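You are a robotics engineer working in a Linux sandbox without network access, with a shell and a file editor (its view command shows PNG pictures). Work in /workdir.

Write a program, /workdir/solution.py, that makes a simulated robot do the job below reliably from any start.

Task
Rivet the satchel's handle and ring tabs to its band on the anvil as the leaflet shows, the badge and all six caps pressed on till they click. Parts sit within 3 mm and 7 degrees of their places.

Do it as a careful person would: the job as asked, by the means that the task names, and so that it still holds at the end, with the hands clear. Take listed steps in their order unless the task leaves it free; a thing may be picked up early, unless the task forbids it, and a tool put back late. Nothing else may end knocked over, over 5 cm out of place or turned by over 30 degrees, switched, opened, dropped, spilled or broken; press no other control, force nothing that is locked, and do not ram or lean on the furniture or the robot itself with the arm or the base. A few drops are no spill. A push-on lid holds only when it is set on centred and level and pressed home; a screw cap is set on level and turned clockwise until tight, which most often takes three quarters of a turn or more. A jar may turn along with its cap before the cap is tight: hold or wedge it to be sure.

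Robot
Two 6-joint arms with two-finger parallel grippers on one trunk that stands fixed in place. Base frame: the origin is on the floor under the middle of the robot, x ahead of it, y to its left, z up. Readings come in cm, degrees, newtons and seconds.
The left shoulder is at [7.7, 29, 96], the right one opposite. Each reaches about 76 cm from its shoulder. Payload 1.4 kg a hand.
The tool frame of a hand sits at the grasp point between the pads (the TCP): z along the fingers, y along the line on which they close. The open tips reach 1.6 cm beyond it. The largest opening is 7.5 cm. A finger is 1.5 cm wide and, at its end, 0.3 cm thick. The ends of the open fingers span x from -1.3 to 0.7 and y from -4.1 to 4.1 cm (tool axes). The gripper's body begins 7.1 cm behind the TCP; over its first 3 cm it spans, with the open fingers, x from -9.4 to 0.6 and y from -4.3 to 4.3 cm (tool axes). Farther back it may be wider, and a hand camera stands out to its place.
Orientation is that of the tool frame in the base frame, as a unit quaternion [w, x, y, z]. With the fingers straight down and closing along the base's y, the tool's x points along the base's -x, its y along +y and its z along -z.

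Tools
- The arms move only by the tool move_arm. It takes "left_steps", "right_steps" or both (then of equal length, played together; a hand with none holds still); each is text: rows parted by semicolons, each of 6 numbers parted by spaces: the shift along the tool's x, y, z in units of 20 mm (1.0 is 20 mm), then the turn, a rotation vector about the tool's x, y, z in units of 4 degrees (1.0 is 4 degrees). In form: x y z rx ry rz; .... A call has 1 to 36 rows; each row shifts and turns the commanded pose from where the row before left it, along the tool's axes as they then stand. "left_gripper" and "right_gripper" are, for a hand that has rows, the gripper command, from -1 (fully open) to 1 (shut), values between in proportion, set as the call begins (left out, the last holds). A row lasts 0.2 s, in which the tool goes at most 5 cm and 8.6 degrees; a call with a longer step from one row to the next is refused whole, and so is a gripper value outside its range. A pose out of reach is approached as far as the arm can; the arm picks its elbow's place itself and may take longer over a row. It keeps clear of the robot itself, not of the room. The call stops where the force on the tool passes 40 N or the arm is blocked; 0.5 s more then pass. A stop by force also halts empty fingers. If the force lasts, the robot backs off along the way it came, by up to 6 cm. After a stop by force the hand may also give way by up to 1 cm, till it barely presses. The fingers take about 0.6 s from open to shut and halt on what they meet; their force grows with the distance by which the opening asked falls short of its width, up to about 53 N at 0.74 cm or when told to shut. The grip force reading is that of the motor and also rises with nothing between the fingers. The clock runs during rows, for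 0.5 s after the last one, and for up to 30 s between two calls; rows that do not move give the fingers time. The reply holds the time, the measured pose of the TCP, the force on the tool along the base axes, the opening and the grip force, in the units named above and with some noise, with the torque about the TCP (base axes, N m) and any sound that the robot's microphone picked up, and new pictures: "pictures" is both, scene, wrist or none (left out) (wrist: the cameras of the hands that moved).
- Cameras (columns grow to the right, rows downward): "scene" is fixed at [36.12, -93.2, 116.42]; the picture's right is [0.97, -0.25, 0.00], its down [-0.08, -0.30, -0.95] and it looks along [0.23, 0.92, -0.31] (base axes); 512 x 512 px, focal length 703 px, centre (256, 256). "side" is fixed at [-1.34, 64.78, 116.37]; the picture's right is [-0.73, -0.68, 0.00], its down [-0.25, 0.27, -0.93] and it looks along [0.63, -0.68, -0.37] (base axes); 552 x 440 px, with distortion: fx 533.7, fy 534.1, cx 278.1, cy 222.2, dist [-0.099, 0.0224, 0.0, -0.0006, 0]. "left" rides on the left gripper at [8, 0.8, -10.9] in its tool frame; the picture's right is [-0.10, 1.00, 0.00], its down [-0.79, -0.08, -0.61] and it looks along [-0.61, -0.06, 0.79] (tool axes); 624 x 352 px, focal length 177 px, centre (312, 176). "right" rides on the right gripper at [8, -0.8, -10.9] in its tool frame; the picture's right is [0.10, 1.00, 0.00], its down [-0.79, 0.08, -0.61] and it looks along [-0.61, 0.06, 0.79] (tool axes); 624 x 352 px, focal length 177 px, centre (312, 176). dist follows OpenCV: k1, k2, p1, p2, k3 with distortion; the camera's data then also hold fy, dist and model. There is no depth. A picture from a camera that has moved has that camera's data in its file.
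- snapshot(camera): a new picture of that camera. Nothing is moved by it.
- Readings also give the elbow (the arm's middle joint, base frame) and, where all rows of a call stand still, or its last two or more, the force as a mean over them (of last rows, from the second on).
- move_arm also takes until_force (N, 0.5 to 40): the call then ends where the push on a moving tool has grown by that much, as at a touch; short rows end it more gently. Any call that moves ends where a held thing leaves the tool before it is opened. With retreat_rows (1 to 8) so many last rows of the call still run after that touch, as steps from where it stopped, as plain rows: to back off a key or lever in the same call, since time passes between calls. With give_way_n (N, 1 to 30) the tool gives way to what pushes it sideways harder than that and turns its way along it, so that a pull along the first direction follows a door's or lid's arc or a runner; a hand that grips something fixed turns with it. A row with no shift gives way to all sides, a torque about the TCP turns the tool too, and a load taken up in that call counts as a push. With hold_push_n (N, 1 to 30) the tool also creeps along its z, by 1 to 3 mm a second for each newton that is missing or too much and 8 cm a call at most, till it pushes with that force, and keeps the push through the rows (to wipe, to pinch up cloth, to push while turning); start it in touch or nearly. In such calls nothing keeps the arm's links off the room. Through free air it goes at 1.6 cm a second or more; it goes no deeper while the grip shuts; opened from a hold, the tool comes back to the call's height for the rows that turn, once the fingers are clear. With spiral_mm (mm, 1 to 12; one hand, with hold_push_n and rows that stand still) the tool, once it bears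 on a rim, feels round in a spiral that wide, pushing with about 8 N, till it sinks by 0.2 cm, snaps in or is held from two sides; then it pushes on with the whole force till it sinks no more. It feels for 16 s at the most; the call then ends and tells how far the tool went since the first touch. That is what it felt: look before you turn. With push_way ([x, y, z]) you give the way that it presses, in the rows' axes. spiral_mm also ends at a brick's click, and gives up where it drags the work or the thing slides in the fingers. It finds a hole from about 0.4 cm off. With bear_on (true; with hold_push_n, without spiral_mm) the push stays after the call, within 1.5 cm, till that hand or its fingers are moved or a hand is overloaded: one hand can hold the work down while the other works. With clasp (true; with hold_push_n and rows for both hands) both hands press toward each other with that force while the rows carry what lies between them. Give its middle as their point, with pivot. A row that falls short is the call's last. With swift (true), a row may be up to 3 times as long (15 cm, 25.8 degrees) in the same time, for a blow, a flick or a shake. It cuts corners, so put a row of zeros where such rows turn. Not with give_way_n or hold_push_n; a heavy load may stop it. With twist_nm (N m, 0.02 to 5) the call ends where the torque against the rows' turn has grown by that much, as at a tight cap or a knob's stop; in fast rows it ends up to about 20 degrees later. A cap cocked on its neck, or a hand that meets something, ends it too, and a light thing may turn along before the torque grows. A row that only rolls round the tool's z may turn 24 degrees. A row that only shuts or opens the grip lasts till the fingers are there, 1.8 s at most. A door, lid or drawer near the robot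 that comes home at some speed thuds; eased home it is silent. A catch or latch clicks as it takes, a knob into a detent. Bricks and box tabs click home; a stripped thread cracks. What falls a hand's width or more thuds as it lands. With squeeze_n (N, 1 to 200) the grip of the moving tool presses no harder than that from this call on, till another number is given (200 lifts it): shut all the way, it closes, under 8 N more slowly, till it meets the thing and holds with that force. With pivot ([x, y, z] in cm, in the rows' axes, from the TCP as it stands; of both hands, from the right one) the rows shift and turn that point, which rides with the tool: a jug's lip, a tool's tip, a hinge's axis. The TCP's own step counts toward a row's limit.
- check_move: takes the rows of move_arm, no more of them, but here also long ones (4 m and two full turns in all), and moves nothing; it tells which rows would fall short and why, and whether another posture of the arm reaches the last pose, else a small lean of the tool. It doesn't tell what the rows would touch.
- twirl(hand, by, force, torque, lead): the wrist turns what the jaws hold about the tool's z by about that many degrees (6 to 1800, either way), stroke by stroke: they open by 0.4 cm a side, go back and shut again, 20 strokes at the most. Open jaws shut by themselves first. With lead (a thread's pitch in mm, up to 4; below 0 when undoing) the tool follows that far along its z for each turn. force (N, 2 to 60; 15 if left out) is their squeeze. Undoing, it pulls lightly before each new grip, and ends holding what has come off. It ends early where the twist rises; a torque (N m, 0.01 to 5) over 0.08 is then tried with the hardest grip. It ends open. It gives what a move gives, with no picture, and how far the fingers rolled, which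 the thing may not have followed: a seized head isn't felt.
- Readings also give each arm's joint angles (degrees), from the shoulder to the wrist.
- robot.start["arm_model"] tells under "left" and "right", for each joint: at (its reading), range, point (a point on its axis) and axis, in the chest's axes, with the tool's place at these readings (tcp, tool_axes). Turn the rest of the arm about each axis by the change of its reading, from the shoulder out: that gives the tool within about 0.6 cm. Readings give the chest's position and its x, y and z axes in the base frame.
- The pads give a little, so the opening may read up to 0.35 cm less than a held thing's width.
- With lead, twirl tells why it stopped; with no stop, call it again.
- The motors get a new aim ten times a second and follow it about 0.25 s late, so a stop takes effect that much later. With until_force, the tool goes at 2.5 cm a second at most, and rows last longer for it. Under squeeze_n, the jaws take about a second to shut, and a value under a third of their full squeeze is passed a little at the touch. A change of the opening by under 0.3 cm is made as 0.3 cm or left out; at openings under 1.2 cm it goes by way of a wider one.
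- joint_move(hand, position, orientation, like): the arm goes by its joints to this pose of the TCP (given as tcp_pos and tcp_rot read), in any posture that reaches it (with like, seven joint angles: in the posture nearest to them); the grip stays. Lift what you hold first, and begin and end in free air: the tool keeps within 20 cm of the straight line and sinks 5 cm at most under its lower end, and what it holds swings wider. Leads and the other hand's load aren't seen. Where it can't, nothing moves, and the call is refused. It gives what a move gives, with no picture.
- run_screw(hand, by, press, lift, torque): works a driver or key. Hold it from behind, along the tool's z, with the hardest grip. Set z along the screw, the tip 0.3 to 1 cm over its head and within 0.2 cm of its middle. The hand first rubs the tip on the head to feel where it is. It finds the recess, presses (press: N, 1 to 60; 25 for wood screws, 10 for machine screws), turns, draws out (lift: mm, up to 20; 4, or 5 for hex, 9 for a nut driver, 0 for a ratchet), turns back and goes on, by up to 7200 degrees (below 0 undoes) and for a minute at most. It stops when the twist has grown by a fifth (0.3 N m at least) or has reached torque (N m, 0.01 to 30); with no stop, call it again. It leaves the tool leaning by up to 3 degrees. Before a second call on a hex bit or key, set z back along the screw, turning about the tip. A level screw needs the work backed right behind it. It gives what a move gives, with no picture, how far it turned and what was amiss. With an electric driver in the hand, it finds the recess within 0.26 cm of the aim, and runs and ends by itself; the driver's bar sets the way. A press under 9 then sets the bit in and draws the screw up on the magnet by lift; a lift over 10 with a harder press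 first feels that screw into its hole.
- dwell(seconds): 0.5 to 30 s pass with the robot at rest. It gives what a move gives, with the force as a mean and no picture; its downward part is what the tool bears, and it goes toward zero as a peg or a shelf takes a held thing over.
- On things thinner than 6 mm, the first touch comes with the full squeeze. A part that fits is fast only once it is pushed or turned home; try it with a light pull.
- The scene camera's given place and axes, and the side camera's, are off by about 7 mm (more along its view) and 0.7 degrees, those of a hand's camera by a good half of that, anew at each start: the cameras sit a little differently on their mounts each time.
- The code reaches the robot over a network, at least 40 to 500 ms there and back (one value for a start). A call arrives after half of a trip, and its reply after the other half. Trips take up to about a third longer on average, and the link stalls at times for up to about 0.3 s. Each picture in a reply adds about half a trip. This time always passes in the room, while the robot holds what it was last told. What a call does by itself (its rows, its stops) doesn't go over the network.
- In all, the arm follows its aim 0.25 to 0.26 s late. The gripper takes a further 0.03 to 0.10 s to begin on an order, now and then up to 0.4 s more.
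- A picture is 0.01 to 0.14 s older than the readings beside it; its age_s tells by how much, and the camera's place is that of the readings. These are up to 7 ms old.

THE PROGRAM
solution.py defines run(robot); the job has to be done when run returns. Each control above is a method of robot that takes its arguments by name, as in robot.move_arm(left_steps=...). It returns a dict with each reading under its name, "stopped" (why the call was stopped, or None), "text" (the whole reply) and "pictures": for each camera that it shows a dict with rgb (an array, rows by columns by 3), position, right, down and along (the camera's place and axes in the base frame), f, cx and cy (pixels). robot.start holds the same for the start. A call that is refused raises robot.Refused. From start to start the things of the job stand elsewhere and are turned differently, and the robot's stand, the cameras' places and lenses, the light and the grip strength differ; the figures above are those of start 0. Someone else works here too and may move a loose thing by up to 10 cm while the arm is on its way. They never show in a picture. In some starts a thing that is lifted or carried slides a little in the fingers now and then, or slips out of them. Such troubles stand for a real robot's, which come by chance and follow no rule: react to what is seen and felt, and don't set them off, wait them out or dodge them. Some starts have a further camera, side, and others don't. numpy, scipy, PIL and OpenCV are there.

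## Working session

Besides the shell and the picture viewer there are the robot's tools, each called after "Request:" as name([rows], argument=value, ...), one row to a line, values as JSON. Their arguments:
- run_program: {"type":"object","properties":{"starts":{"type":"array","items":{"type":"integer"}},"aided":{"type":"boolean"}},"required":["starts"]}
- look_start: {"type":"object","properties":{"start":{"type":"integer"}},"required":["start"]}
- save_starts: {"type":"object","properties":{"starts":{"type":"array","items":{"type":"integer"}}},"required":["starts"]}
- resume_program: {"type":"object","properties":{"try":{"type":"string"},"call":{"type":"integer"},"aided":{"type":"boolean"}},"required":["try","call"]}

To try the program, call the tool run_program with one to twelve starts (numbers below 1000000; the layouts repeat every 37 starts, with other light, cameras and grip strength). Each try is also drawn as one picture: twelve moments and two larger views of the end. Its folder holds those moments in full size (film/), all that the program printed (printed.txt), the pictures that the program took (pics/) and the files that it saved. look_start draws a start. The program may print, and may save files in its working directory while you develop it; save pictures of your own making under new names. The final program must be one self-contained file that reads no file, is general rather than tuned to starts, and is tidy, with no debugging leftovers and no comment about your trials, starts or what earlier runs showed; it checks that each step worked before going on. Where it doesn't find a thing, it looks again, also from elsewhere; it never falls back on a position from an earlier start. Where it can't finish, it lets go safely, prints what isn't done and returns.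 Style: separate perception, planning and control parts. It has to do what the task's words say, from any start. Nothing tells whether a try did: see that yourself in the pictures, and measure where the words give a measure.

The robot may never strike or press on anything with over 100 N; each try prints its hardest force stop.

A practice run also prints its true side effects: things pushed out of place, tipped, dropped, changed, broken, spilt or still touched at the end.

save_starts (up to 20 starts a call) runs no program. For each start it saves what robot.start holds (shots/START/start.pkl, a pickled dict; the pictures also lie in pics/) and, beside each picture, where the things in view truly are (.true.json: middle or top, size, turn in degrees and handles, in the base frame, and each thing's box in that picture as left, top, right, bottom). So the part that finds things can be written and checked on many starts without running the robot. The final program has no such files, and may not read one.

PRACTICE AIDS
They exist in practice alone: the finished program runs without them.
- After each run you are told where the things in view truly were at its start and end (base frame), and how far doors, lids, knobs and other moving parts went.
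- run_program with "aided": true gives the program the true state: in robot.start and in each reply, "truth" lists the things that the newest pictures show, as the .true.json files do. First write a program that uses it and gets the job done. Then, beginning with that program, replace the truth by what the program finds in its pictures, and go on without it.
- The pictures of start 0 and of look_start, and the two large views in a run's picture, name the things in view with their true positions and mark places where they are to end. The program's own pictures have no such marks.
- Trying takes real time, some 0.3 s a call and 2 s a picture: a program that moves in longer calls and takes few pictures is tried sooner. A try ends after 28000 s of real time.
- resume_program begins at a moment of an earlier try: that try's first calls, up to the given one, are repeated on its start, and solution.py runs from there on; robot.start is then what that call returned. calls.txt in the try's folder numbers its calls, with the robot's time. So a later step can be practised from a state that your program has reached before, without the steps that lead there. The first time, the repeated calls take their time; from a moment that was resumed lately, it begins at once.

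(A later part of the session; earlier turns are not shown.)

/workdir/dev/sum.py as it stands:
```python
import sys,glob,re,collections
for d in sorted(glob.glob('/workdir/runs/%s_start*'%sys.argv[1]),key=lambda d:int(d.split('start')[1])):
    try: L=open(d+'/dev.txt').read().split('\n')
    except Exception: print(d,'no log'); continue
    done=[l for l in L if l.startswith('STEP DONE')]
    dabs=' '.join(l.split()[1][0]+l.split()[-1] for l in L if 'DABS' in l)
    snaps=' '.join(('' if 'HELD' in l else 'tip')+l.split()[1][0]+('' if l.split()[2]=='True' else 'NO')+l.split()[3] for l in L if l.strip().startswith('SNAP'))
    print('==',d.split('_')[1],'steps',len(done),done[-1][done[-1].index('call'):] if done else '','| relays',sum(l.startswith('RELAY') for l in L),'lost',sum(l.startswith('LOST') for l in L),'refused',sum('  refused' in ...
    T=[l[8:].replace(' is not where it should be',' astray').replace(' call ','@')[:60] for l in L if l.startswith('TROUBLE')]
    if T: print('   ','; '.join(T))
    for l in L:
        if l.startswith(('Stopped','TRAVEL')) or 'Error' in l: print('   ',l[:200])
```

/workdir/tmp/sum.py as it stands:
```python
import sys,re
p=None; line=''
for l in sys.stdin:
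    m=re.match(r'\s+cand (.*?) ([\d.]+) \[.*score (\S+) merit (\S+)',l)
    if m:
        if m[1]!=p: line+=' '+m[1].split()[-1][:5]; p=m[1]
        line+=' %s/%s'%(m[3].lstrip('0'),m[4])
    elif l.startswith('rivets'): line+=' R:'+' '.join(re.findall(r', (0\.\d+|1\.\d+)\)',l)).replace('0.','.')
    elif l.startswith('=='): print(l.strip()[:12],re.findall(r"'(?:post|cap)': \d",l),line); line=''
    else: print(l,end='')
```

Request:
run_program(starts=[0,1,2,3,4,5,8,9,16,21,25,31], aided=true)

```text
start 0: the program ran to its end; ended at 3617 s after 903 calls; force stops 0; side effects: none; picture: runs/042_start0/film.png
truly, at the start (base frame, cm): stiffening strip middle [53.3, 29.8, 76.1], turned 10.0 degrees; leather band middle [54.5, 23.2, 76.2], turned 10.0 degrees; rivet post middle [62.4, -20.1, 74.8], turned 134.0 degrees; rivet post middle [44.4, -18.9, 74.8], turned -88.0 degrees; rivet post middle [56.7, -24.3, 74.4], turned -106.0 degrees; rivet post middle [60.8, -13.7, 74.8], turned -179.0 degrees; rivet post middle [34.7, -8.2, 74.8], turned 99.0 degrees; rivet post middle [66.5, -17.4, 74.8], turned -147.0 degrees; leather handle middle [69.7, 3.1, 76.7], turned 72.0 degrees; ring tab middle [39.9, 12.7, 75.5], turned -160.0 degrees; ring tab middle [57.7, 5.5, 75.5], turned 96.0 degrees; rivet cap middle [69.0, -24.1, 74.5], turned -178.0 degrees; rivet cap middle [48.4, 8.0, 74.6], turned -87.0 degrees; rivet cap middle [33.7, -24.8, 74.5], turned -141.0 degrees; rivet cap middle [47.6, 2.9, 74.5], turned 72.0 degrees; rivet cap middle [61.2, -6.9, 74.5], turned -24.0 degrees
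truly, at the end (base frame, cm): stiffening strip middle [52.4, -1.1, 76.7], turned -90.0 degrees; leather band middle [52.5, -1.1, 76.9], turned -90.0 degrees; rivet post middle [52.5, 6.4, 77.2], turned 168.0 degrees; rivet post middle [52.5, -13.2, 77.2], turned -54.0 degrees; rivet post middle [52.5, 8.5, 77.2], turned -102.0 degrees; rivet post middle [52.4, 11.0, 77.2], turned -79.0 degrees; rivet post middle [52.5, -10.7, 77.2], turned -123.0 degrees; leather handle middle [69.7, 3.1, 76.7], turned 72.0 degrees; ring tab middle [39.4, 13.3, 75.5], turned -168.0 degrees; ring tab middle [57.7, 5.5, 75.5], turned 96.0 degrees; rivet cap middle [69.0, -24.1, 74.5], turned -178.0 degrees; rivet cap middle [48.4, 8.0, 74.6], turned -87.0 degrees; rivet cap middle [33.7, -24.8, 74.5], turned -141.0 degrees; rivet cap middle [47.6, 2.9, 74.5], turned 72.0 degrees; rivet cap middle [61.2, -6.9, 74.5], turned -24.0 degrees; rivet cap middle [36.4, -16.8, 74.5], turned -137.0 degrees

start 1: the program ran to its end; ended at 3892 s after 854 calls; force stops 0; side effects: none; picture: runs/042_start1/film.png
truly, at the start (base frame, cm): stiffening strip middle [39.6, 39.3, 76.1], turned -16.0 degrees; leather band middle [37.7, 32.9, 76.2], turned -16.0 degrees; rivet post middle [28.6, -3.8, 74.8], turned -11.0 degrees; rivet post middle [57.0, -7.9, 74.8], turned -157.0 degrees; rivet post middle [40.7, -0.2, 75.6], turned 157.0 degrees; rivet post middle [30.0, -8.4, 74.8], turned 174.0 degrees; rivet post middle [42.1, -17.5, 76.0], turned -40.0 degrees; rivet post middle [33.2, -22.5, 74.8], turned 103.0 degrees; leather handle middle [53.7, 6.5, 76.7], turned -79.0 degrees; ring tab middle [28.2, 14.6, 75.5], turned 175.0 degrees; ring tab middle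 [36.6, 18.2, 75.5], turned -143.0 degrees; rivet cap middle [55.5, -13.6, 74.5], turned -126.0 degrees; rivet cap middle [25.2, 1.6, 74.5], turned -20.0 degrees; rivet cap middle [25.8, -19.1, 74.5], turned 176.0 degrees; rivet cap middle [36.2, -3.9, 74.6], turned -112.0 degrees; rivet cap middle [50.3, -13.1, 74.5], turned 94.0 degrees
truly, at the end (base frame, cm): stiffening strip middle [39.6, 39.3, 76.1], turned -16.0 degrees; leather band middle [37.7, 32.9, 76.2], turned -16.0 degrees; rivet post middle [42.6, 21.0, 77.2], turned 68.0 degrees; rivet post middle [55.7, -8.1, 74.8], turned -150.0 degrees; rivet post middle [40.7, -0.2, 75.6], turned 157.0 degrees; rivet post middle [42.5, 18.6, 77.2], turned -114.0 degrees; rivet post middle [42.1, -17.5, 76.0], turned -40.0 degrees; rivet post middle [33.2, -22.5, 74.8], turned 103.0 degrees; leather handle middle [53.7, 6.5, 76.7], turned -79.0 degrees; ring tab middle [28.2, 14.6, 75.5], turned 175.0 degrees; ring tab middle [36.6, 18.2, 75.5], turned -143.0 degrees; rivet cap middle [55.5, -13.6, 74.5], turned -126.0 degrees; rivet cap middle [25.2, 1.6, 74.5], turned -20.0 degrees; rivet cap middle [25.8, -19.1, 74.5], turned 176.0 degrees; rivet cap middle [36.2, -3.9, 74.6], turned -112.0 degrees; rivet cap middle [50.3, -13.1, 74.5], turned 94.0 degrees

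start 2: the program ran to its end; ended at 3236 s after 901 calls; force stops 1, the hardest at 40 N; side effects: none; picture: runs/042_start2/film.png
truly, at the start (base frame, cm): stiffening strip middle [52.0, 33.8, 76.1], turned -11.0 degrees; leather band middle [50.8, 27.2, 76.2], turned -11.0 degrees; rivet post middle [28.2, -23.4, 74.8], turned 49.0 degrees; rivet post middle [39.4, 8.6, 74.8], turned 150.0 degrees; rivet post middle [57.7, -5.7, 74.8], turned -100.0 degrees; rivet post middle [36.3, -7.2, 74.4], turned -166.0 degrees; rivet post middle [37.1, 11.9, 74.8], turned 11.0 degrees; rivet post middle [56.4, -12.5, 74.8], turned -6.0 degrees; leather handle middle [59.9, 9.1, 76.7], turned 99.0 degrees; ring tab middle [44.4, 45.1, 75.5], turned 173.0 degrees; ring tab middle [30.3, 1.9, 75.5], turned -156.0 degrees; rivet cap middle [63.5, -15.2, 74.5], turned 33.0 degrees; rivet cap middle [39.4, 15.5, 74.5], turned 86.0 degrees; rivet cap middle [39.4, -3.7, 74.5], turned -141.0 degrees; rivet cap middle [29.1, -18.8, 74.5], turned -139.0 degrees; rivet cap middle [53.2, 15.8, 74.5], turned 25.0 degrees
truly, at the end (base frame, cm): stiffening strip middle [43.1, 9.3, 74.7], turned -89.0 degrees; leather band middle [42.1, 9.4, 74.2], turned -90.0 degrees; rivet post middle [40.0, -3.3, 74.5], turned 34.0 degrees; rivet post middle [42.0, 20.7, 74.9], turned -88.0 degrees; rivet post middle [39.0, -0.9, 74.4], turned 159.0 degrees; rivet post middle [45.8, 19.9, 75.2], turned 125.0 degrees; rivet post middle [37.1, -1.9, 74.4], turned 83.0 degrees; leather handle middle [59.9, 9.1, 76.7], turned 99.0 degrees; ring tab middle [44.4, 45.1, 75.5], turned 173.0 degrees; ring tab middle [30.3, 1.9, 75.5], turned -156.0 degrees; rivet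 cap middle [63.5, -15.2, 74.5], turned 33.0 degrees; rivet cap middle [39.4, 15.5, 74.5], turned 86.0 degrees; rivet cap middle [39.2, -3.8, 74.5], turned -141.0 degrees; rivet cap middle [29.1, -18.8, 74.5], turned -139.0 degrees; rivet cap middle [53.2, 15.8, 74.5], turned 25.0 degrees; rivet cap middle [49.6, -13.9, 75.7], turned 104.0 degrees

start 3: the program ran to its end; ended at 3357 s after 903 calls; force stops 0; side effects: none; picture: runs/042_start3/film.png
truly, at the start (base frame, cm): stiffening strip middle [48.4, 37.7, 76.1], turned -6.0 degrees; leather band middle [47.7, 31.0, 76.2], turned -6.0 degrees; rivet post middle [35.2, 5.2, 74.8], turned -50.0 degrees; rivet post middle [52.8, -17.9, 74.8], turned 135.0 degrees; rivet post middle [45.5, -13.8, 76.0], turned -56.0 degrees; rivet post middle [31.9, 18.6, 74.8], turned 95.0 degrees; rivet post middle [41.0, 2.4, 74.8], turned 20.0 degrees; rivet post middle [41.4, -1.2, 74.8], turned -60.0 degrees; leather handle middle [64.1, -4.8, 76.7], turned 89.0 degrees; ring tab middle [28.3, -9.7, 75.5], turned 38.0 degrees; ring tab middle [42.6, 19.5, 75.5], turned 164.0 degrees; rivet cap middle [55.7, 7.2, 74.5], turned 13.0 degrees; rivet cap middle [34.7, -4.2, 74.5], turned 111.0 degrees; rivet cap middle [45.0, -1.6, 75.3], turned -74.0 degrees; rivet cap middle [58.9, 10.4, 74.5], turned -16.0 degrees; rivet cap middle [30.2, -17.2, 74.5], turned 115.0 degrees
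truly, at the end (base frame, cm): stiffening strip middle [43.8, 8.8, 75.1], turned -86.0 degrees; leather band middle [43.3, 8.7, 74.9], turned -90.0 degrees; rivet post middle [43.2, 18.3, 74.8], turned -138.0 degrees; rivet post middle [42.2, -7.3, 74.4], turned 115.0 degrees; rivet post middle [39.7, 1.8, 74.4], turned -28.0 degrees; rivet post middle [44.5, 1.7, 75.6], turned -40.0 degrees; rivet post middle [43.3, 16.3, 74.8], turned 108.0 degrees; rivet post middle [46.3, 20.9, 76.8], turned -131.0 degrees; leather handle middle [52.2, 8.7, 75.3], turned 90.0 degrees; ring tab middle [39.2, -4.6, 75.4], turned 13.0 degrees; ring tab middle [43.3, 25.0, 75.8], turned -134.0 degrees; rivet cap middle [55.7, 7.2, 74.5], turned 13.0 degrees; rivet cap middle [34.7, -4.2, 74.5], turned 111.0 degrees; rivet cap middle [39.5, 14.9, 74.5], turned -164.0 degrees; rivet cap middle [58.9, 10.4, 74.5], turned -16.0 degrees; rivet cap middle [30.2, -17.2, 74.5], turned 115.0 degrees

start 4: the program ran to its end; ended at 3262 s after 913 calls; force stops 0; side effects: none; picture: runs/042_start4/film.png
truly, at the start (base frame, cm): stiffening strip middle [47.9, 24.6, 76.1], turned -12.0 degrees; leather band middle [46.5, 18.0, 76.2], turned -12.0 degrees; rivet post middle [32.1, -9.2, 74.8], turned 42.0 degrees; rivet post middle [53.7, -29.2, 74.8], turned 164.0 degrees; rivet post middle [58.3, -28.6, 74.8], turned 136.0 degrees; rivet post middle [43.7, -26.7, 76.0], turned 90.0 degrees; rivet post middle [28.6, -22.9, 74.8], turned -14.0 degrees; rivet post middle [50.6, -26.6, 74.8], turned 11.0 degrees; leather handle middle [60.0, -12.8, 76.7], turned 90.0 degrees; ring tab middle [30.5, -31.5, 75.5], turned 86.0 degrees; ring tab middle [36.1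, 8.5, 75.5], turned -14.0 degrees; rivet cap middle [40.2, -21.5, 74.5], turned -1.0 degrees; rivet cap middle [54.4, -13.8, 74.5], turned -117.0 degrees; rivet cap middle [34.0, -14.3, 74.5], turned 100.0 degrees; rivet cap middle [52.9, -23.0, 74.5], turned -72.0 degrees; rivet cap middle [37.5, -17.2, 74.5], turned 142.0 degrees
truly, at the end (base frame, cm): stiffening strip middle [47.4, -6.1, 76.7], turned -90.0 degrees; leather band middle [47.4, -6.2, 76.9], turned -90.0 degrees; rivet post middle [47.4, 6.0, 77.2], turned 79.0 degrees; rivet post middle [47.4, -18.2, 77.2], turned 78.0 degrees; rivet post middle [47.4, -15.7, 77.2], turned -97.0 degrees; rivet post middle [47.4, -13.6, 77.2], turned -41.0 degrees; leather handle middle [60.0, -12.8, 76.7], turned 90.0 degrees; ring tab middle [32.0, -22.3, 75.5], turned 81.0 degrees; ring tab middle [36.1, 8.5, 75.5], turned -14.0 degrees; rivet cap middle [40.2, -21.5, 74.5], turned -1.0 degrees; rivet cap middle [54.4, -13.8, 74.5], turned -117.0 degrees; rivet cap middle [34.0, -14.3, 74.5], turned 100.0 degrees; rivet cap middle [52.9, -23.0, 74.5], turned -72.0 degrees; rivet cap middle [37.5, -17.2, 74.5], turned 142.0 degrees; rivet cap middle [37.0, -2.7, 74.5], turned 33.0 degrees; oval badge middle [40.0, -12.0, 75.4], turned -83.0 degrees

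start 5: the program ran to its end; ended at 4175 s after 901 calls; force stops 1, the hardest at 44 N; side effects: none; picture: runs/042_start5/film.png
truly, at the start (base frame, cm): stiffening strip middle [59.6, 30.1, 76.1], turned -20.0 degrees; leather band middle [57.4, 23.8, 76.2], turned -20.0 degrees; rivet post middle [45.5, -27.7, 74.8], turned 73.0 degrees; rivet post middle [47.8, -9.4, 74.8], turned -14.0 degrees; rivet post middle [56.7, -28.1, 74.8], turned 173.0 degrees; rivet post middle [37.7, 8.2, 74.8], turned -122.0 degrees; rivet post middle [39.7, -21.3, 74.8], turned -47.0 degrees; rivet post middle [47.6, 5.7, 74.8], turned 75.0 degrees; leather handle middle [71.3, 4.9, 76.7], turned 102.0 degrees; ring tab middle [43.1, 7.3, 75.5], turned 167.0 degrees; ring tab middle [63.1, 0.4, 75.5], turned 175.0 degrees; rivet cap middle [40.7, -2.9, 74.5], turned -161.0 degrees; rivet cap middle [41.2, -9.6, 74.5], turned -24.0 degrees; rivet cap middle [65.2, -5.9, 74.5], turned -150.0 degrees; rivet cap middle [67.7, -19.9, 74.5], turned -91.0 degrees; rivet cap middle [50.5, -6.4, 74.5], turned 154.0 degrees
truly, at the end (base frame, cm): stiffening strip middle [57.6, 4.0, 76.7], turned -90.0 degrees; leather band middle [53.0, 3.6, 74.7], turned -92.0 degrees; rivet post middle [57.6, 11.5, 77.2], turned -3.0 degrees; rivet post middle [57.6, 13.6, 77.2], turned -46.0 degrees; rivet post middle [57.6, -8.1, 77.2], turned 34.0 degrees; rivet post middle [59.4, 16.1, 75.6], turned 155.0 degrees; leather handle middle [71.3, 4.9, 76.7], turned 102.0 degrees; ring tab middle [43.1, 7.3, 75.5], turned 167.0 degrees; ring tab middle [63.1, 0.4, 75.5], turned 175.0 degrees; rivet cap middle [40.7, -2.9, 74.5], turned -161.0 degrees; rivet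 cap middle [41.2, -9.6, 74.5], turned -24.0 degrees; rivet cap middle [65.2, -5.9, 74.5], turned -150.0 degrees; rivet cap middle [67.7, -19.9, 74.5], turned -91.0 degrees; rivet cap middle [49.3, -6.5, 74.5], turned 152.0 degrees; rivet cap middle [38.7, 4.7, 74.5], turned 82.0 degrees; oval badge middle [50.6, -0.6, 74.8], turned -84.0 degrees

start 8: the program ran to its end; ended at 4732 s after 901 calls; force stops 0; side effects: none; picture: runs/042_start8/film.png
truly, at the start (base frame, cm): stiffening strip middle [41.2, 42.5, 76.1], turned 18.0 degrees; leather band middle [43.2, 36.2, 76.2], turned 18.0 degrees; rivet post middle [25.9, 22.7, 74.8], turned -76.0 degrees; rivet post middle [25.0, 18.3, 74.8], turned 177.0 degrees; rivet post middle [40.4, 3.0, 75.6], turned 4.0 degrees; rivet post middle [29.0, 2.8, 74.8], turned 132.0 degrees; rivet post middle [32.8, -17.8, 74.8], turned 112.0 degrees; rivet post middle [41.0, -1.5, 74.8], turned -51.0 degrees; leather handle middle [53.3, -1.9, 76.7], turned -74.0 degrees; ring tab middle [31.8, 18.2, 75.5], turned -43.0 degrees; ring tab middle [31.7, 26.0, 75.5], turned 101.0 degrees; rivet cap middle [53.5, -15.4, 74.5], turned -5.0 degrees; rivet cap middle [45.3, 20.4, 75.3], turned -103.0 degrees; rivet cap middle [47.2, 5.7, 74.5], turned 103.0 degrees; rivet cap middle [54.4, 13.3, 74.5], turned 153.0 degrees; rivet cap middle [26.1, 9.0, 74.5], turned -162.0 degrees
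truly, at the end (base frame, cm): stiffening strip middle [41.2, 42.6, 76.1], turned 18.0 degrees; leather band middle [43.2, 36.2, 76.2], turned 18.0 degrees; rivet post middle [42.5, 21.5, 77.2], turned -69.0 degrees; rivet post middle [42.5, 23.6, 77.2], turned -166.0 degrees; rivet post middle [42.5, 6.4, 77.2], turned 11.0 degrees; rivet post middle [42.5, 26.0, 77.2], turned -141.0 degrees; rivet post middle [42.5, 1.9, 77.2], turned 45.0 degrees; rivet post middle [42.5, 4.4, 77.2], turned -101.0 degrees; leather handle middle [53.3, -1.9, 76.7], turned -74.0 degrees; ring tab middle [31.8, 18.2, 75.5], turned -43.0 degrees; ring tab middle [31.7, 26.0, 75.5], turned 101.0 degrees; rivet cap middle [53.5, -15.4, 74.5], turned -5.0 degrees; rivet cap middle [32.8, 2.2, 74.5], turned -117.0 degrees; rivet cap middle [47.2, 5.7, 74.5], turned 103.0 degrees; rivet cap middle [54.4, 13.3, 74.5], turned 153.0 degrees; rivet cap middle [26.1, 9.0, 74.5], turned -162.0 degrees

start 9: the program ran to its end; ended at 3480 s after 876 calls; force stops 0; side effects: none; picture: runs/042_start9/film.png
truly, at the start (base frame, cm): stiffening strip middle [40.8, 40.4, 76.1], turned 7.0 degrees; leather band middle [41.6, 33.8, 76.2], turned 7.0 degrees; rivet post middle [42.7, 1.9, 74.8], turned -130.0 degrees; rivet post middle [41.6, -4.3, 74.8], turned 162.0 degrees; rivet post middle [33.8, 1.6, 74.8], turned 122.0 degrees; rivet post middle [45.4, -5.2, 75.6], turned -173.0 degrees; rivet post middle [31.4, -15.5, 74.8], turned -118.0 degrees; rivet post middle [54.4, -14.4, 74.8], turned -57.0 degrees; leather handle middle [56.2, 13.7, 76.7], turned -89.0 degrees; ring tab middle [64.2, 20.8, 75.5], turned 132.0 degrees; ring tab middle [58.9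, -2.1, 75.5], turned -59.0 degrees; rivet cap middle [60.9, 2.4, 74.5], turned -132.0 degrees; rivet cap middle [41.0, 16.7, 74.5], turned -15.0 degrees; rivet cap middle [53.7, -6.0, 74.5], turned 3.0 degrees; rivet cap middle [51.8, 16.3, 74.5], turned -40.0 degrees; rivet cap middle [31.9, 12.2, 74.5], turned 161.0 degrees
truly, at the end (base frame, cm): stiffening strip middle [47.4, 9.1, 76.7], turned -90.0 degrees; leather band middle [47.5, 9.1, 76.9], turned -90.0 degrees; rivet post middle [47.4, 18.7, 77.2], turned -102.0 degrees; rivet post middle [47.4, 16.5, 77.2], turned -168.0 degrees; rivet post middle [47.4, 21.1, 77.2], turned -167.0 degrees; rivet post middle [47.4, -3.1, 77.2], turned 134.0 degrees; rivet post middle [47.5, -0.6, 77.2], turned 18.0 degrees; leather handle middle [47.5, 9.1, 79.7], turned -90.0 degrees; ring tab middle [47.5, 21.7, 78.6], turned 90.0 degrees; ring tab middle [47.3, -3.6, 78.6], turned -93.0 degrees; rivet cap middle [47.4, 16.5, 78.0], turned -133.0 degrees; rivet cap middle [47.4, 21.1, 78.0], turned 19.0 degrees; rivet cap middle [47.5, 1.5, 78.0], turned 21.0 degrees; rivet cap middle [47.4, -3.1, 78.0], turned 36.0 degrees; rivet cap middle [47.4, 18.7, 78.0], turned 149.0 degrees; rivet cap middle [47.5, -0.6, 78.0], turned -82.0 degrees

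start 16: the program ran to its end; ended at 3128 s after 916 calls; force stops 1, the hardest at 40 N; side effects: none; picture: runs/042_start16/film.png
truly, at the start (base frame, cm): stiffening strip middle [31.3, 35.9, 76.1], turned -10.0 degrees; leather band middle [30.0, 29.3, 76.2], turned -10.0 degrees; rivet post middle [43.4, -17.6, 74.8], turned 81.0 degrees; rivet post middle [28.4, 13.6, 74.8], turned 158.0 degrees; rivet post middle [35.5, -4.7, 75.6], turned -19.0 degrees; rivet post middle [23.0, 0.8, 74.8], turned 46.0 degrees; rivet post middle [42.8, 8.6, 74.8], turned -170.0 degrees; rivet post middle [21.4, -9.8, 74.8], turned -69.0 degrees; leather handle middle [49.4, 5.5, 76.7], turned 101.0 degrees; ring tab middle [30.8, 9.1, 75.5], turned -30.0 degrees; ring tab middle [21.1, 13.4, 75.5], turned 29.0 degrees; rivet cap middle [40.0, 9.8, 75.3], turned 88.0 degrees; rivet cap middle [49.8, -22.8, 74.5], turned 70.0 degrees; rivet cap middle [19.2, -5.4, 74.5], turned 165.0 degrees; rivet cap middle [55.6, 9.9, 74.5], turned 23.0 degrees; rivet cap middle [35.7, 1.3, 75.3], turned 90.0 degrees
truly, at the end (base frame, cm): stiffening strip middle [44.5, -5.8, 76.4], turned 177.0 degrees; leather band middle [44.5, -6.2, 76.6], turned 178.0 degrees; rivet post middle [54.1, -6.5, 75.2], turned 101.0 degrees; rivet post middle [37.6, -8.2, 77.2], turned 116.0 degrees; rivet post middle [56.4, -6.6, 74.8], turned -96.0 degrees; leather handle middle [45.2, -5.6, 79.4], turned -6.0 degrees; ring tab middle [57.2, -6.6, 76.1], turned -3.0 degrees; ring tab middle [29.0, -5.0, 74.3], turned 123.0 degrees; rivet cap middle [56.5, -6.6, 75.6], turned -21.0 degrees; rivet cap middle [52.1, -6.4, 76.4], turned 52.0 degrees; rivet cap middle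 [19.2, -5.4, 74.5], turned 165.0 degrees; rivet cap middle [57.2, 8.6, 74.5], turned -175.0 degrees; rivet cap middle [27.5, 17.9, 74.5], turned -180.0 degrees; rivet cap middle [54.2, -6.5, 76.0], turned 60.0 degrees; oval badge middle [44.5, -6.2, 76.9], turned 178.0 degrees; thumb nut middle [28.5, 46.0, 75.1], turned -90.0 degrees

start 21: the program ran to its end; ended at 3317 s after 920 calls; force stops 0; side effects: none; picture: runs/042_start21/film.png
truly, at the start (base frame, cm): stiffening strip middle [39.5, 25.7, 76.1], turned 15.0 degrees; leather band middle [41.3, 19.3, 76.2], turned 15.0 degrees; rivet post middle [39.0, -36.6, 76.0], turned 22.0 degrees; rivet post middle [30.6, -8.3, 74.8], turned -7.0 degrees; rivet post middle [36.3, -20.5, 74.8], turned -128.0 degrees; rivet post middle [28.2, -11.9, 74.8], turned 142.0 degrees; rivet post middle [42.3, -15.4, 74.8], turned 117.0 degrees; rivet post middle [30.0, -27.3, 74.8], turned 111.0 degrees; leather handle middle [48.0, -4.5, 76.7], turned -27.0 degrees; ring tab middle [30.6, -16.7, 75.5], turned -63.0 degrees; ring tab middle [65.6, -2.1, 75.5], turned 57.0 degrees; rivet cap middle [35.3, 6.7, 74.5], turned 156.0 degrees; rivet cap middle [65.0, -19.9, 74.5], turned -7.0 degrees; rivet cap middle [28.9, -21.6, 74.5], turned -113.0 degrees; rivet cap middle [67.8, -10.9, 74.5], turned -119.0 degrees; rivet cap middle [53.4, -15.5, 74.5], turned 140.0 degrees
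truly, at the end (base frame, cm): stiffening strip middle [39.5, 25.7, 76.1], turned 15.0 degrees; leather band middle [41.3, 19.3, 76.2], turned 15.0 degrees; rivet post middle [47.5, -18.1, 77.2], turned 94.0 degrees; rivet post middle [47.4, 6.0, 77.2], turned 152.0 degrees; rivet post middle [47.5, -15.6, 77.2], turned -125.0 degrees; rivet post middle [28.3, -12.0, 74.8], turned 147.0 degrees; rivet post middle [47.6, 1.5, 77.2], turned -122.0 degrees; rivet post middle [29.9, -27.3, 74.8], turned 108.0 degrees; leather handle middle [48.0, -4.5, 76.7], turned -27.0 degrees; ring tab middle [30.6, -16.7, 75.5], turned -63.0 degrees; ring tab middle [65.6, -2.1, 75.5], turned 57.0 degrees; rivet cap middle [35.3, 6.7, 74.5], turned 156.0 degrees; rivet cap middle [65.0, -19.9, 74.5], turned -7.0 degrees; rivet cap middle [28.9, -21.6, 74.5], turned -113.0 degrees; rivet cap middle [67.8, -10.9, 74.5], turned -119.0 degrees; rivet cap middle [39.5, -26.2, 75.7], turned -145.0 degrees

start 25: the program ran to its end; ended at 3725 s after 857 calls; force stops 0; side effects: none; picture: runs/042_start25/film.png
truly, at the start (base frame, cm): stiffening strip middle [71.3, 25.0, 76.1], turned -44.0 degrees; leather band middle [66.7, 20.1, 76.2], turned -44.0 degrees; rivet post middle [64.8, -1.8, 74.8], turned 147.0 degrees; rivet post middle [71.3, -9.2, 74.8], turned 166.0 degrees; leather handle middle [43.5, 7.1, 76.7], turned 39.0 degrees; ring tab middle [55.7, 8.7, 75.5], turned -147.0 degrees; ring tab middle [64.2, -8.9, 75.5], turned -98.0 degrees; rivet cap middle [54.0, -19.7, 74.5], turned -156.0 degrees; rivet cap middle [33.0, -3.7, 74.5], turned 102.0 degrees; rivet cap middle [50.4, -31.9, 74.5], turned 71.0 degrees; rivet cap middle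 [41.0, -6.8, 74.5], turned 109.0 degrees; rivet cap middle [57.3, -27.0, 74.5], turned -143.0 degrees; rivet cap middle [61.4, -13.4, 74.5], turned 14.0 degrees; oval badge middle [48.4, -1.7, 75.6], turned -141.0 degrees; badge rest middle [48.4, -1.7, 74.7], turned -141.0 degrees; comb shelf middle [24.4, -64.0, 75.4], turned -132.0 degrees
truly, at the end (base frame, cm): stiffening strip middle [57.6, -2.5, 76.7], turned -134.0 degrees; leather band middle [57.5, -2.5, 76.9], turned -135.0 degrees; rivet post middle [49.0, -11.1, 77.2], turned -76.0 degrees; rivet post middle [62.8, 2.8, 77.2], turned 60.0 degrees; rivet post middle [52.3, -7.8, 77.2], turned 148.0 degrees; rivet post middle [64.3, 4.3, 77.2], turned -31.0 degrees; rivet post middle [66.1, 6.1, 77.2], turned -37.0 degrees; leather handle middle [43.5, 7.1, 76.7], turned 39.0 degrees; ring tab middle [66.5, 6.5, 78.6], turned 48.0 degrees; ring tab middle [42.3, 1.0, 74.3], turned 110.0 degrees; rivet cap middle [54.0, -19.7, 74.5], turned -156.0 degrees; rivet cap middle [33.0, -3.7, 74.5], turned 102.0 degrees; rivet cap middle [50.4, -31.9, 74.5], turned 71.0 degrees; rivet cap middle [41.0, -6.8, 74.5], turned 109.0 degrees; rivet cap middle [57.3, -27.0, 74.5], turned -143.0 degrees; rivet cap middle [61.4, -13.4, 74.5], turned 14.0 degrees

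start 31: the program ran to its end; ended at 4513 s after 903 calls; force stops 0; side effects: none; picture: runs/042_start31/film.png
truly, at the start (base frame, cm): stiffening strip middle [56.6, 34.8, 76.1], turned 14.0 degrees; leather band middle [58.3, 28.3, 76.2], turned 14.0 degrees; rivet post middle [46.7, 13.8, 74.8], turned 84.0 degrees; rivet post middle [38.9, -19.8, 74.8], turned -55.0 degrees; rivet post middle [49.3, 15.2, 74.8], turned 71.0 degrees; rivet post middle [69.1, -3.8, 74.8], turned 136.0 degrees; rivet post middle [41.7, 18.3, 74.8], turned -134.0 degrees; rivet post middle [41.3, -5.8, 74.8], turned 83.0 degrees; leather handle middle [71.3, 10.0, 76.7], turned -87.0 degrees; ring tab middle [64.1, -1.3, 75.5], turned 87.0 degrees; ring tab middle [66.3, 7.4, 75.5], turned 86.0 degrees; rivet cap middle [52.1, 7.7, 74.5], turned 43.0 degrees; rivet cap middle [49.1, -10.5, 75.7], turned 57.0 degrees; rivet cap middle [53.3, 16.4, 74.5], turned 144.0 degrees; rivet cap middle [47.0, -2.0, 74.5], turned 35.0 degrees; rivet cap middle [50.6, -3.6, 74.5], turned 129.0 degrees
truly, at the end (base frame, cm): stiffening strip middle [56.6, 34.8, 76.1], turned 14.0 degrees; leather band middle [58.3, 28.3, 76.2], turned 14.0 degrees; rivet post middle [57.5, -0.6, 77.2], turned -14.0 degrees; rivet post middle [57.6, -3.1, 77.2], turned -131.0 degrees; rivet post middle [57.5, 18.5, 77.2], turned 148.0 degrees; rivet post middle [57.5, 1.5, 77.2], turned 151.0 degrees; rivet post middle [57.5, 21.0, 77.2], turned -59.0 degrees; rivet post middle [57.6, 16.5, 77.2], turned 153.0 degrees; leather handle middle [71.3, 10.0, 76.7], turned -87.0 degrees; ring tab middle [64.1, -1.3, 75.5], turned 87.0 degrees; ring tab middle [66.3, 7.4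, 75.5], turned 86.0 degrees; rivet cap middle [52.1, 7.7, 74.5], turned 43.0 degrees; rivet cap middle [49.1, -10.5, 75.7], turned 57.0 degrees; rivet cap middle [53.3, 16.4, 74.5], turned 144.0 degrees; rivet cap middle [47.0, -2.0, 74.5], turned 35.0 degrees; rivet cap middle [50.6, -3.6, 74.5], turned 129.0 degrees
```

```bash
cd /workdir; python3 dev/sum.py 042
```

```text
== start0 steps 8 call 880 real 4997 | relays 3 lost 0 refused 0 | dabs p2 p2 p1 p8 p3 p1 p5 p4 p1 p5 p3 s4 s14 b1 | snaps 
    the post does not go into its place@227; a post astray@252; the post does not go into its place@479; the strip does not go over the posts@816
        if s.n==LIMIT: raise RuntimeError('call limit')
    RuntimeError: call limit
    TRAVEL ["left hand out of reach, approached as far as the arm can: row 3 (row 3: the arm can't take that pose from this posture; short by 0.4 cm and 0.0 degrees)"]
== start1 steps 0  | relays 0 lost 0 refused 0 | dabs p4 p4 | snaps 
    a post astray@206; the post does not go into its place@418; the post does not go into its place@486; the post does not go into its place@559; the post does not go into its place@627; the post does not go into its place@701; the post does not go into its place@769
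    Stopped: the post does not go into its place.
== start2 steps 7 call 506 real 2507 | relays 1 lost 0 refused 0 | dabs p5 p7 p2 p5 p12 p5 s4 b1 b2 | snaps 
    the post does not go into its place@248; a post astray@282; the post does not go into its place@334; the badge does not go into its place@569; the badge does not go into its place@642; a badge astray@713; a badge astray@722; a badge astray@745; a badge astray@850
        if s.n==LIMIT: raise RuntimeError('call limit')
    RuntimeError: call limit
== start3 steps 7 call 423 real 2027 | relays 1 lost 0 refused 0 | dabs p2 p10 p5 p5 p1 p3 s25 b4 b1 r1 r1 h17 | snaps tipb29
    the handle does not go over its posts@456; a handle astray@508
        if s.n==LIMIT: raise RuntimeError('call limit')
    RuntimeError: call limit
    TRAVEL ['left hand out of reach, approached as far as the arm can: row 8 (row 8: joint 6 at its end (1 is at the shoulder); short by 2.0 cm and 3.0 degrees)']
== start4 steps 5 call 475 real 3132 | relays 0 lost 0 refused 0 | dabs p4 p2 p9 p2 p3 p8 p3 p5 p2 s9 b2 | snaps 
    a post astray@331; the badge does not go into its place@556; the badge does not go into its place@651; the badge does not go into its place@745; the badge does not go into its place@836
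        if s.n==LIMIT: raise RuntimeError('call limit')
    RuntimeError: call limit
== start5 steps 6 call 332 real 1422 | relays 1 lost 0 refused 0 | dabs p2 p4 p3 p15 p8 p2 s2 s5 b1 | snaps 
    the strip does not go over the posts@258; the badge does not go into its place@382; the badge does not go into its place@478; a badge astray@501
        if s.n==LIMIT: raise RuntimeError('call limit')
    RuntimeError: call limit
== start8 steps 5 call 822 real 6845 | relays 2 lost 0 refused 0 | dabs p4 p1 p2 p2 p13 p1 p2 s6 | snaps 
    a post astray@205; a post astray@365; a post astray@511; a post astray@645; the strip does not go over the posts@899
        if s.n==LIMIT: raise RuntimeError('call limit')
    RuntimeError: call limit
== start9 steps 14 call 874 real 5776 | relays 0 lost 0 refused 0 | dabs p2 p2 p2 p1 p5 p10 s5 b1 b1 b9 r2 r1 h1 c21 c1 c2 c3 c9 c2 | snaps tipb29 c25 c20 c33 c20 c20 c20
    a post astray@168; the cap does not go into its place@734
== start16 steps 11 call 773 real 4644 | relays 3 lost 0 refused 0 | dabs p10 p2 p3 p1 p13 p5 p1 p16 s1 b1 b1 b3 r1 r1 h2 c21 c1 c13 c1 | snaps tipb20 c20 c20 c20 cNO39 tipcNO20
    the cap does not go into its place@715; a cap astray@824; the cap does not go into its place@868
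        if s.n==LIMIT: raise RuntimeError('call limit')
    RuntimeError: call limit
== start21 steps 2 call 646 real 4475 | relays 0 lost 0 refused 0 | dabs p4 p3 p10 p1 p25 p8 p1 p10 p18 p2 p13 p8 p1 p2 p10 | snaps 
    a post astray@150; the post does not go into its place@492; the post does not go into its place@766
        if s.n==LIMIT: raise RuntimeError('call limit')
    RuntimeError: call limit
== start25 steps 7 call 829 real 5747 | relays 4 lost 0 refused 0 | dabs p3 p1 p1 p4 p5 p4 p5 s5 b10 b3 b2 r1 | snaps tipb25
    the post does not go into its place@164; a post astray@277; a ring tab astray@693; no hand gets at a ring tab@848; no hand gets at a ring tab@849; no hand gets at a ring tab@850; no hand gets at a ring tab@851; no hand gets at a ring tab@852; no hand gets at a ring tab@853; no hand gets at a ring tab@854
    Stopped: no hand gets at a ring tab.
== start31 steps 10 call 893 real 6489 | relays 0 lost 0 refused 0 | dabs p13 p26 p7 p2 p2 p5 | snaps 
    the post does not go into its place@221; no post can be taken up@771; no hand gets at a strip@841; no hand gets at a strip@855; no hand gets at a strip@870; no hand gets at a strip@885
        if s.n==LIMIT: raise RuntimeError('call limit')
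    RuntimeError: call limit
    TRAVEL ['right hand out of reach, approached as far as the arm can: row 5 (row 5: the arm is stretched; short by 2.3 cm and 2.0 degrees)']
```

```bash
cd /workdir && grep -n "" runs/042_start1/dev.txt | sed -n '20,150p' | cut -c1-220
```

```text
20:  cand ring tab 0 [(array([37., 20.]), 0.69), (array([35., 21.]), 0.75), (array([33.,  6.]), 0.71)]
21:  cand ring tab 1.2 [(array([ 35., -20.]), 0.65)]
22:rivets [('post', array([56.6, -8.4, 74. ]), 0, 0.8)]
23:gone []
24:  cand band 2.0 [(array([37., 33.]), 0.47), (array([40., 33.]), 0.42), (array([42., 33.]), 0.4)]
25:  cand band 0 []
26:  cand ring tab 0 [(array([37., 20.]), 0.69), (array([33.,  6.]), 0.69), (array([35., 21.]), 0.75)]
27:  cand ring tab 1.2 [(array([ 35., -21.]), 0.6)]
28:rivets []
29:gone [('ring tab', array([28.13, 14.51, 74.09]))]
30:  cand band 2.0 [(array([38., 36.]), 0.46)]
31:  cand band 0 []
32:  cand ring tab 0 [(array([28., 15.]), 1.26), (array([25., 15.]), 1.04), (array([36., 18.]), 0.83)]
33:  cand ring tab 0 [(array([25., 15.]), 1.07), (array([36., 18.]), 0.83), (array([33.,  6.]), 0.68)]
34:  cand ring tab 1.2 []
35:rivets [('post', array([40. , -0.4, 74.8]), 0, 0.79)]
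36:gone [('ring tab', array([28.15, 14.53, 74.05]))]
37:  cand band 2.0 [(array([38., 35.]), 0.45), (array([40., 34.]), 0.41)]
38:  cand band 0 []
39:  cand ring tab 0 [(array([28., 15.]), 1.03), (array([36., 18.]), 0.78), (array([25., 16.]), 0.74)]
40:  cand ring tab 1.2 []
41:  cand ring tab 0 [(array([28., 15.]), 1.03), (array([36., 18.]), 0.78), (array([25., 16.]), 0.74)]
42:  cand ring tab 1.2 []
43:rivets []
44:gone []
45:  cand band 2.0 [(array([38., 35.]), 0.46)]
46:  cand band 0 []
47:  cand ring tab 0 [(array([28., 15.]), 0.99), (array([36., 18.]), 0.81), (array([25., 16.]), 0.73)]
48:  cand ring tab 1.2 []
49:  cand ring tab 0 [(array([28., 15.]), 0.99), (array([36., 18.]), 0.81), (array([25., 16.]), 0.73)]
50:  cand ring tab 1.2 []
51:rivets []
52:gone []
53:  cand band 2.0 [(array([37., 34.]), 0.55), (array([40., 33.]), 0.51), (array([37., 33.]), 0.57)]
54:  cand band 0 []
55:  cand ring tab 0 [(array([28., 15.]), 1.0), (array([36., 18.]), 0.79), (array([25., 16.]), 0.73)]
56:  cand ring tab 1.2 []
57:  cand ring tab 0 [(array([28., 15.]), 1.0), (array([36., 18.]), 0.79), (array([25., 16.]), 0.73)]
58:  cand ring tab 1.2 []
59:rivets []
60:gone [('strip', array([38.84, 40.36, 76.04]))]
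61:  cand band 2.0 [(array([38., 33.]), 0.7), (array([41., 32.]), 0.72), (array([35., 34.]), 0.64)]
62:  cand band 0 [(array([39., 30.]), 0.34), (array([36., 31.]), 0.31), (array([41., 29.]), 0.37)]
63:  cand strip 2.0 [(array([42., 27.]), 0.55), (array([37., 33.]), 0.61), (array([43., 29.]), 0.53)]
64:  cand strip 0 [(array([38., 14.]), 0.5), (array([38., -9.]), 0.51), (array([35., -9.]), 0.45)]
65:  cand ring tab 0 [(array([28., 15.]), 1.01), (array([36., 18.]), 0.81), (array([25., 16.]), 0.71)]
66:  cand ring tab 1.2 []
67:  cand ring tab 0 [(array([28., 15.]), 1.01), (array([36., 18.]), 0.81), (array([25., 16.]), 0.71)]
68:  cand ring tab 1.2 []
69:rivets [('post', array([ 49.6, -13.3,  74.5]), 106, 0.6)]
70:gone []
71:  cand band 2.0 [(array([38., 33.]), 0.69), (array([41., 32.]), 0.72), (array([35., 34.]), 0.63)]
72:  cand band 0 [(array([39., 30.]), 0.35), (array([36., 31.]), 0.31), (array([41., 29.]), 0.37)]
73:  cand strip 2.0 [(array([42., 27.]), 0.56), (array([37., 33.]), 0.61), (array([43., 29.]), 0.53)]
74:  cand strip 0 [(array([38., 14.]), 0.5), (array([38., -8.]), 0.5), (array([42., -5.]), 0.49)]
75:  cand ring tab 0 [(array([28., 15.]), 1.01), (array([36., 18.]), 0.81), (array([25., 16.]), 0.7)]
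76:  cand ring tab 1.2 [(array([ 46., -13.]), 0.41), (array([ 43., -16.]), 0.41), (array([ 45., -18.]), 0.34)]
77:  cand ring tab 0 [(array([28., 15.]), 1.01), (array([36., 18.]), 0.81), (array([25., 16.]), 0.7)]
78:  cand ring tab 1.2 [(array([ 46., -13.]), 0.41), (array([ 43., -16.]), 0.41), (array([ 45., -18.]), 0.34)]
79:rivets []
80:gone []
81:  cand band 2.0 [(array([38., 33.]), 0.7), (array([41., 32.]), 0.72), (array([35., 34.]), 0.64)]
82:  cand band 0 [(array([39., 30.]), 0.35), (array([36., 31.]), 0.32), (array([41., 29.]), 0.38)]
83:  cand strip 2.0 [(array([42., 27.]), 0.57), (array([37., 33.]), 0.62), (array([43., 29.]), 0.55)]
84:  cand strip 0 [(array([38., 14.]), 0.5), (array([ 21., -19.]), 0.4), (array([38., 10.]), 0.53)]
85:  cand ring tab 0 [(array([28., 15.]), 1.02), (array([36., 18.]), 0.81), (array([25., 16.]), 0.71)]
86:  cand ring tab 1.2 [(array([ 46., -13.]), 0.4), (array([ 43., -16.]), 0.38), (array([ 31., -21.]), 0.35)]
87:  cand ring tab 0 [(array([28., 15.]), 1.02), (array([36., 18.]), 0.81), (array([25., 16.]), 0.71)]
88:  cand ring tab 1.2 [(array([ 46., -13.]), 0.4), (array([ 43., -16.]), 0.38), (array([ 31., -21.]), 0.35)]
89:rivets []
90:gone []
91:  cand band 2.0 [(array([37., 33.]), 1.01), (array([39., 32.]), 0.87), (array([42., 32.]), 0.7)]
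92:  cand band 0 []
93:  cand strip 2.0 [(array([39., 39.]), 0.94), (array([42., 27.]), 0.49), (array([37., 33.]), 0.68)]
94:  cand strip 0 [(array([38., 14.]), 0.44), (array([37., 10.]), 0.47), (array([ 37., -23.]), 0.71)]
95:  cand ring tab 0 [(array([28., 15.]), 1.07), (array([36., 18.]), 0.85), (array([25., 16.]), 0.68)]
96:  cand ring tab 1.2 [(array([ 46., -14.]), 0.32), (array([ 31., -21.]), 0.34)]
97:  cand ring tab 0 [(array([28., 15.]), 1.07), (array([36., 18.]), 0.85), (array([25., 16.]), 0.68)]
98:  cand ring tab 1.2 [(array([ 46., -14.]), 0.32), (array([ 31., -21.]), 0.34)]
99:rivets [('post', array([34. , -0.2, 74.1]), 0, 0.81), ('post', array([ 41.3, -17.7,  75.3]), 0, 0.7), ('cap', array([24.2,  1.5, 74.1]), 0, 0.8)]
100:ANVIL [41.76  8.96 74.  ] 90.0 call 149 cpu 453 mem ['210148', '184768']
101:STOCK handle(52.9,6.2,74.2) badge(34.1,6.3,75.7) cap(24.9,-19.4,74.1) post(32.3,-22.8,74.0) cap(54.9,-13.7,74.0) post(27.8,-4.0,74.0) cap(28.2,1.7,74.0) cap(35.8,-4.0,74.5 t89) cap(24.8,1.3,74.6 t90) post(56.6,-8.4,7
102:EXAMINED cap [35.8 -4.  74.5] t89 0.00 -> cap [35.  -3.8 74.7] t89 0.99 T [36.2, -3.9, 74.6] y-112 t90
103:EXAMINED cap [24.8  1.3 74.6] t90 0.00 -> cap [24.6  1.9 74.6] t90 0.83 T [25.2, 1.6, 74.5] y-20 t0
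104:EXAMINED post [ 49.6 -13.3  74.5] t106 0.00 -> cap [ 49.7 -13.4  74. ] t0 0.88 T [50.3, -13.1, 74.5] y94 t0
105:EXAMINED cap [24.2  1.5 74.1] t0 0.00 -> cap [24.3  1.6 74.2] t0 0.92 T [25.2, 1.6, 74.5] y-20 t0
106:EXAMINED cap [28.2  1.7 74. ] t0 0.00 -> cap [28.2  1.6 74. ] t0 0.88 T [25.2, 1.6, 74.5] y-20 t0
107:EXAMINED cap [ 54.9 -13.7  74. ] t0 0.00 -> cap [ 54.9 -13.8  74. ] t0 0.96 T [55.5, -13.6, 74.5] y-126 t0
108:EXAMINED cap [ 24.9 -19.4  74.1] t0 0.00 -> cap [ 25.1 -19.9  74.8] t89 0.88 T [25.8, -19.1, 74.5] y176 t0
109:PLAN post at 12.1 cm from  post [27.8 -4.  74. ]->[41.8 21.1 76.4] left cost 0.1 tilt 5->5 az -60->15 at [ 0.2 -0.3  0.7]
110:  gold 0.80 post [27.7 -3.9 74. ] t0 0.80
111: seen q 0.95 [-0.13  0.07 -0.   -0.   -0.   -0.  ] [0.95] T [28.6, -3.8, 74.8] y-11 t0
112: at grasp q 0.97 err [ 0.05  0.02 -0.04  0.07 -0.01  0.16] [ 0.38 -0.12  0.11]
113: shut w 0.97 of 0.36 []
114:TROUBLE a post is not where it should be call 206
115:gone []
116:  cand band 2.0 [(array([31., 40.]), 0.61), (array([34., 39.]), 0.57)]
117:  cand band 0 [(array([33., 54.]), 0.46)]
118:  cand strip 2.0 [(array([48., 33.]), 0.71), (array([43., 29.]), 0.57), (array([43., 35.]), 0.76)]
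119:  cand strip 0 [(array([37., -1.]), 0.71), (array([ 22., -12.]), 0.66), (array([37.,  5.]), 0.62)]
120:  cand ring tab 0 [(array([37., 19.]), 1.1), (array([28., 15.]), 1.08), (array([46., 36.]), 1.19)]
121:  cand ring tab 0 [(array([37., 19.]), 1.1), (array([28., 15.]), 1.08), (array([47., 38.]), 0.61)]
122:  cand ring tab 1.2 []
123:rivets []
124:gone [('post', array([56.58, -8.37, 73.99])), ('post', array([34.  , -0.24, 74.1 ])), ('cap', array([ 54.85, -13.83,  74.01])), ('ring tab', array([45.09, 36.71, 74.  ]))]
125:  cand band 2.0 [(array([39., 36.]), 0.79), (array([41., 35.]), 0.76), (array([37., 37.]), 0.73)]
126:  cand band 0 [(array([52., 43.]), 0.58), (array([50., 44.]), 0.61), (array([47., 45.]), 0.6)]
127:  cand strip 2.0 [(array([42., 35.]), 0.56), (array([40., 34.]), 0.54), (array([46., 31.]), 0.68)]
128:  cand strip 0 [(array([59.,  8.]), 0.47), (array([43., 16.]), 0.5), (array([61.,  3.]), 0.6)]
129:  cand ring tab 0 [(array([28., 15.]), 1.15), (array([36., 18.]), 0.9), (array([25., 15.]), 0.77)]
130:  cand ring tab 0 [(array([36., 18.]), 0.9), (array([65.,  6.]), 0.45), (array([72., -9.]), 0.59)]
131:  cand ring tab 1.2 []
132:rivets []
133:gone [('post', array([ 32.32, -22.82,  74.01])), ('ring tab', array([28.02, 14.62, 74.04]))]
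134:  cand band 2.0 [(array([39., 36.]), 0.77), (array([41., 35.]), 0.74), (array([37., 37.]), 0.72)]
135:  cand band 0 [(array([ 13., -23.]), 0.45), (array([ 18., -23.]), 0.39), (array([52., 43.]), 0.57)]
136:  cand strip 2.0 [(array([42., 35.]), 0.57), (array([43., 30.]), 0.58), (array([40., 34.]), 0.58)]
137:  cand strip 0 [(array([43., 16.]), 0.55), (array([59.,  8.]), 0.46), (array([33., -9.]), 0.58)]
138:  cand ring tab 0 [(array([28., 15.]), 1.1), (array([36., 18.]), 0.91), (array([25., 15.]), 0.72)]
139:  cand ring tab 0 [(array([36., 18.]), 0.91), (array([65.,  6.]), 0.44), (array([67.,  5.]), 0.46)]
140:  cand ring tab 1.2 []
141:rivets []
142:gone [('badge', array([33.85,  6.77, 75.68])), ('ring tab', array([28.  , 14.62, 74.06]))]
143:  cand band 2.0 [(array([39., 36.]), 0.7), (array([41., 35.]), 0.67), (array([37., 37.]), 0.64)]
144:  cand band 0 [(array([53., 43.]), 0.56), (array([50., 44.]), 0.56), (array([ 14., -22.]), 0.34)]
145:  cand strip 2.0 [(array([42., 35.]), 0.56), (array([43., 30.]), 0.61), (array([40., 34.]), 0.55)]
146:  cand strip 0 [(array([43., 16.]), 0.55), (array([59.,  8.]), 0.46), (array([37., 11.]), 0.52)]
147:  cand badge 1.4 [(array([34.,  7.]), 0.76), (array([34.,  4.]), 0.4)]
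148:  cand badge 0 [(array([18., 18.]), 0.77), (array([20., 18.]), 0.58), (array([26.,  2.]), 0.44)]
149:  cand ring tab 0 [(array([28., 15.]), 1.05), (array([36., 19.]), 0.86), (array([25., 15.]), 0.69)]
150:  cand ring tab 1.2 []
```

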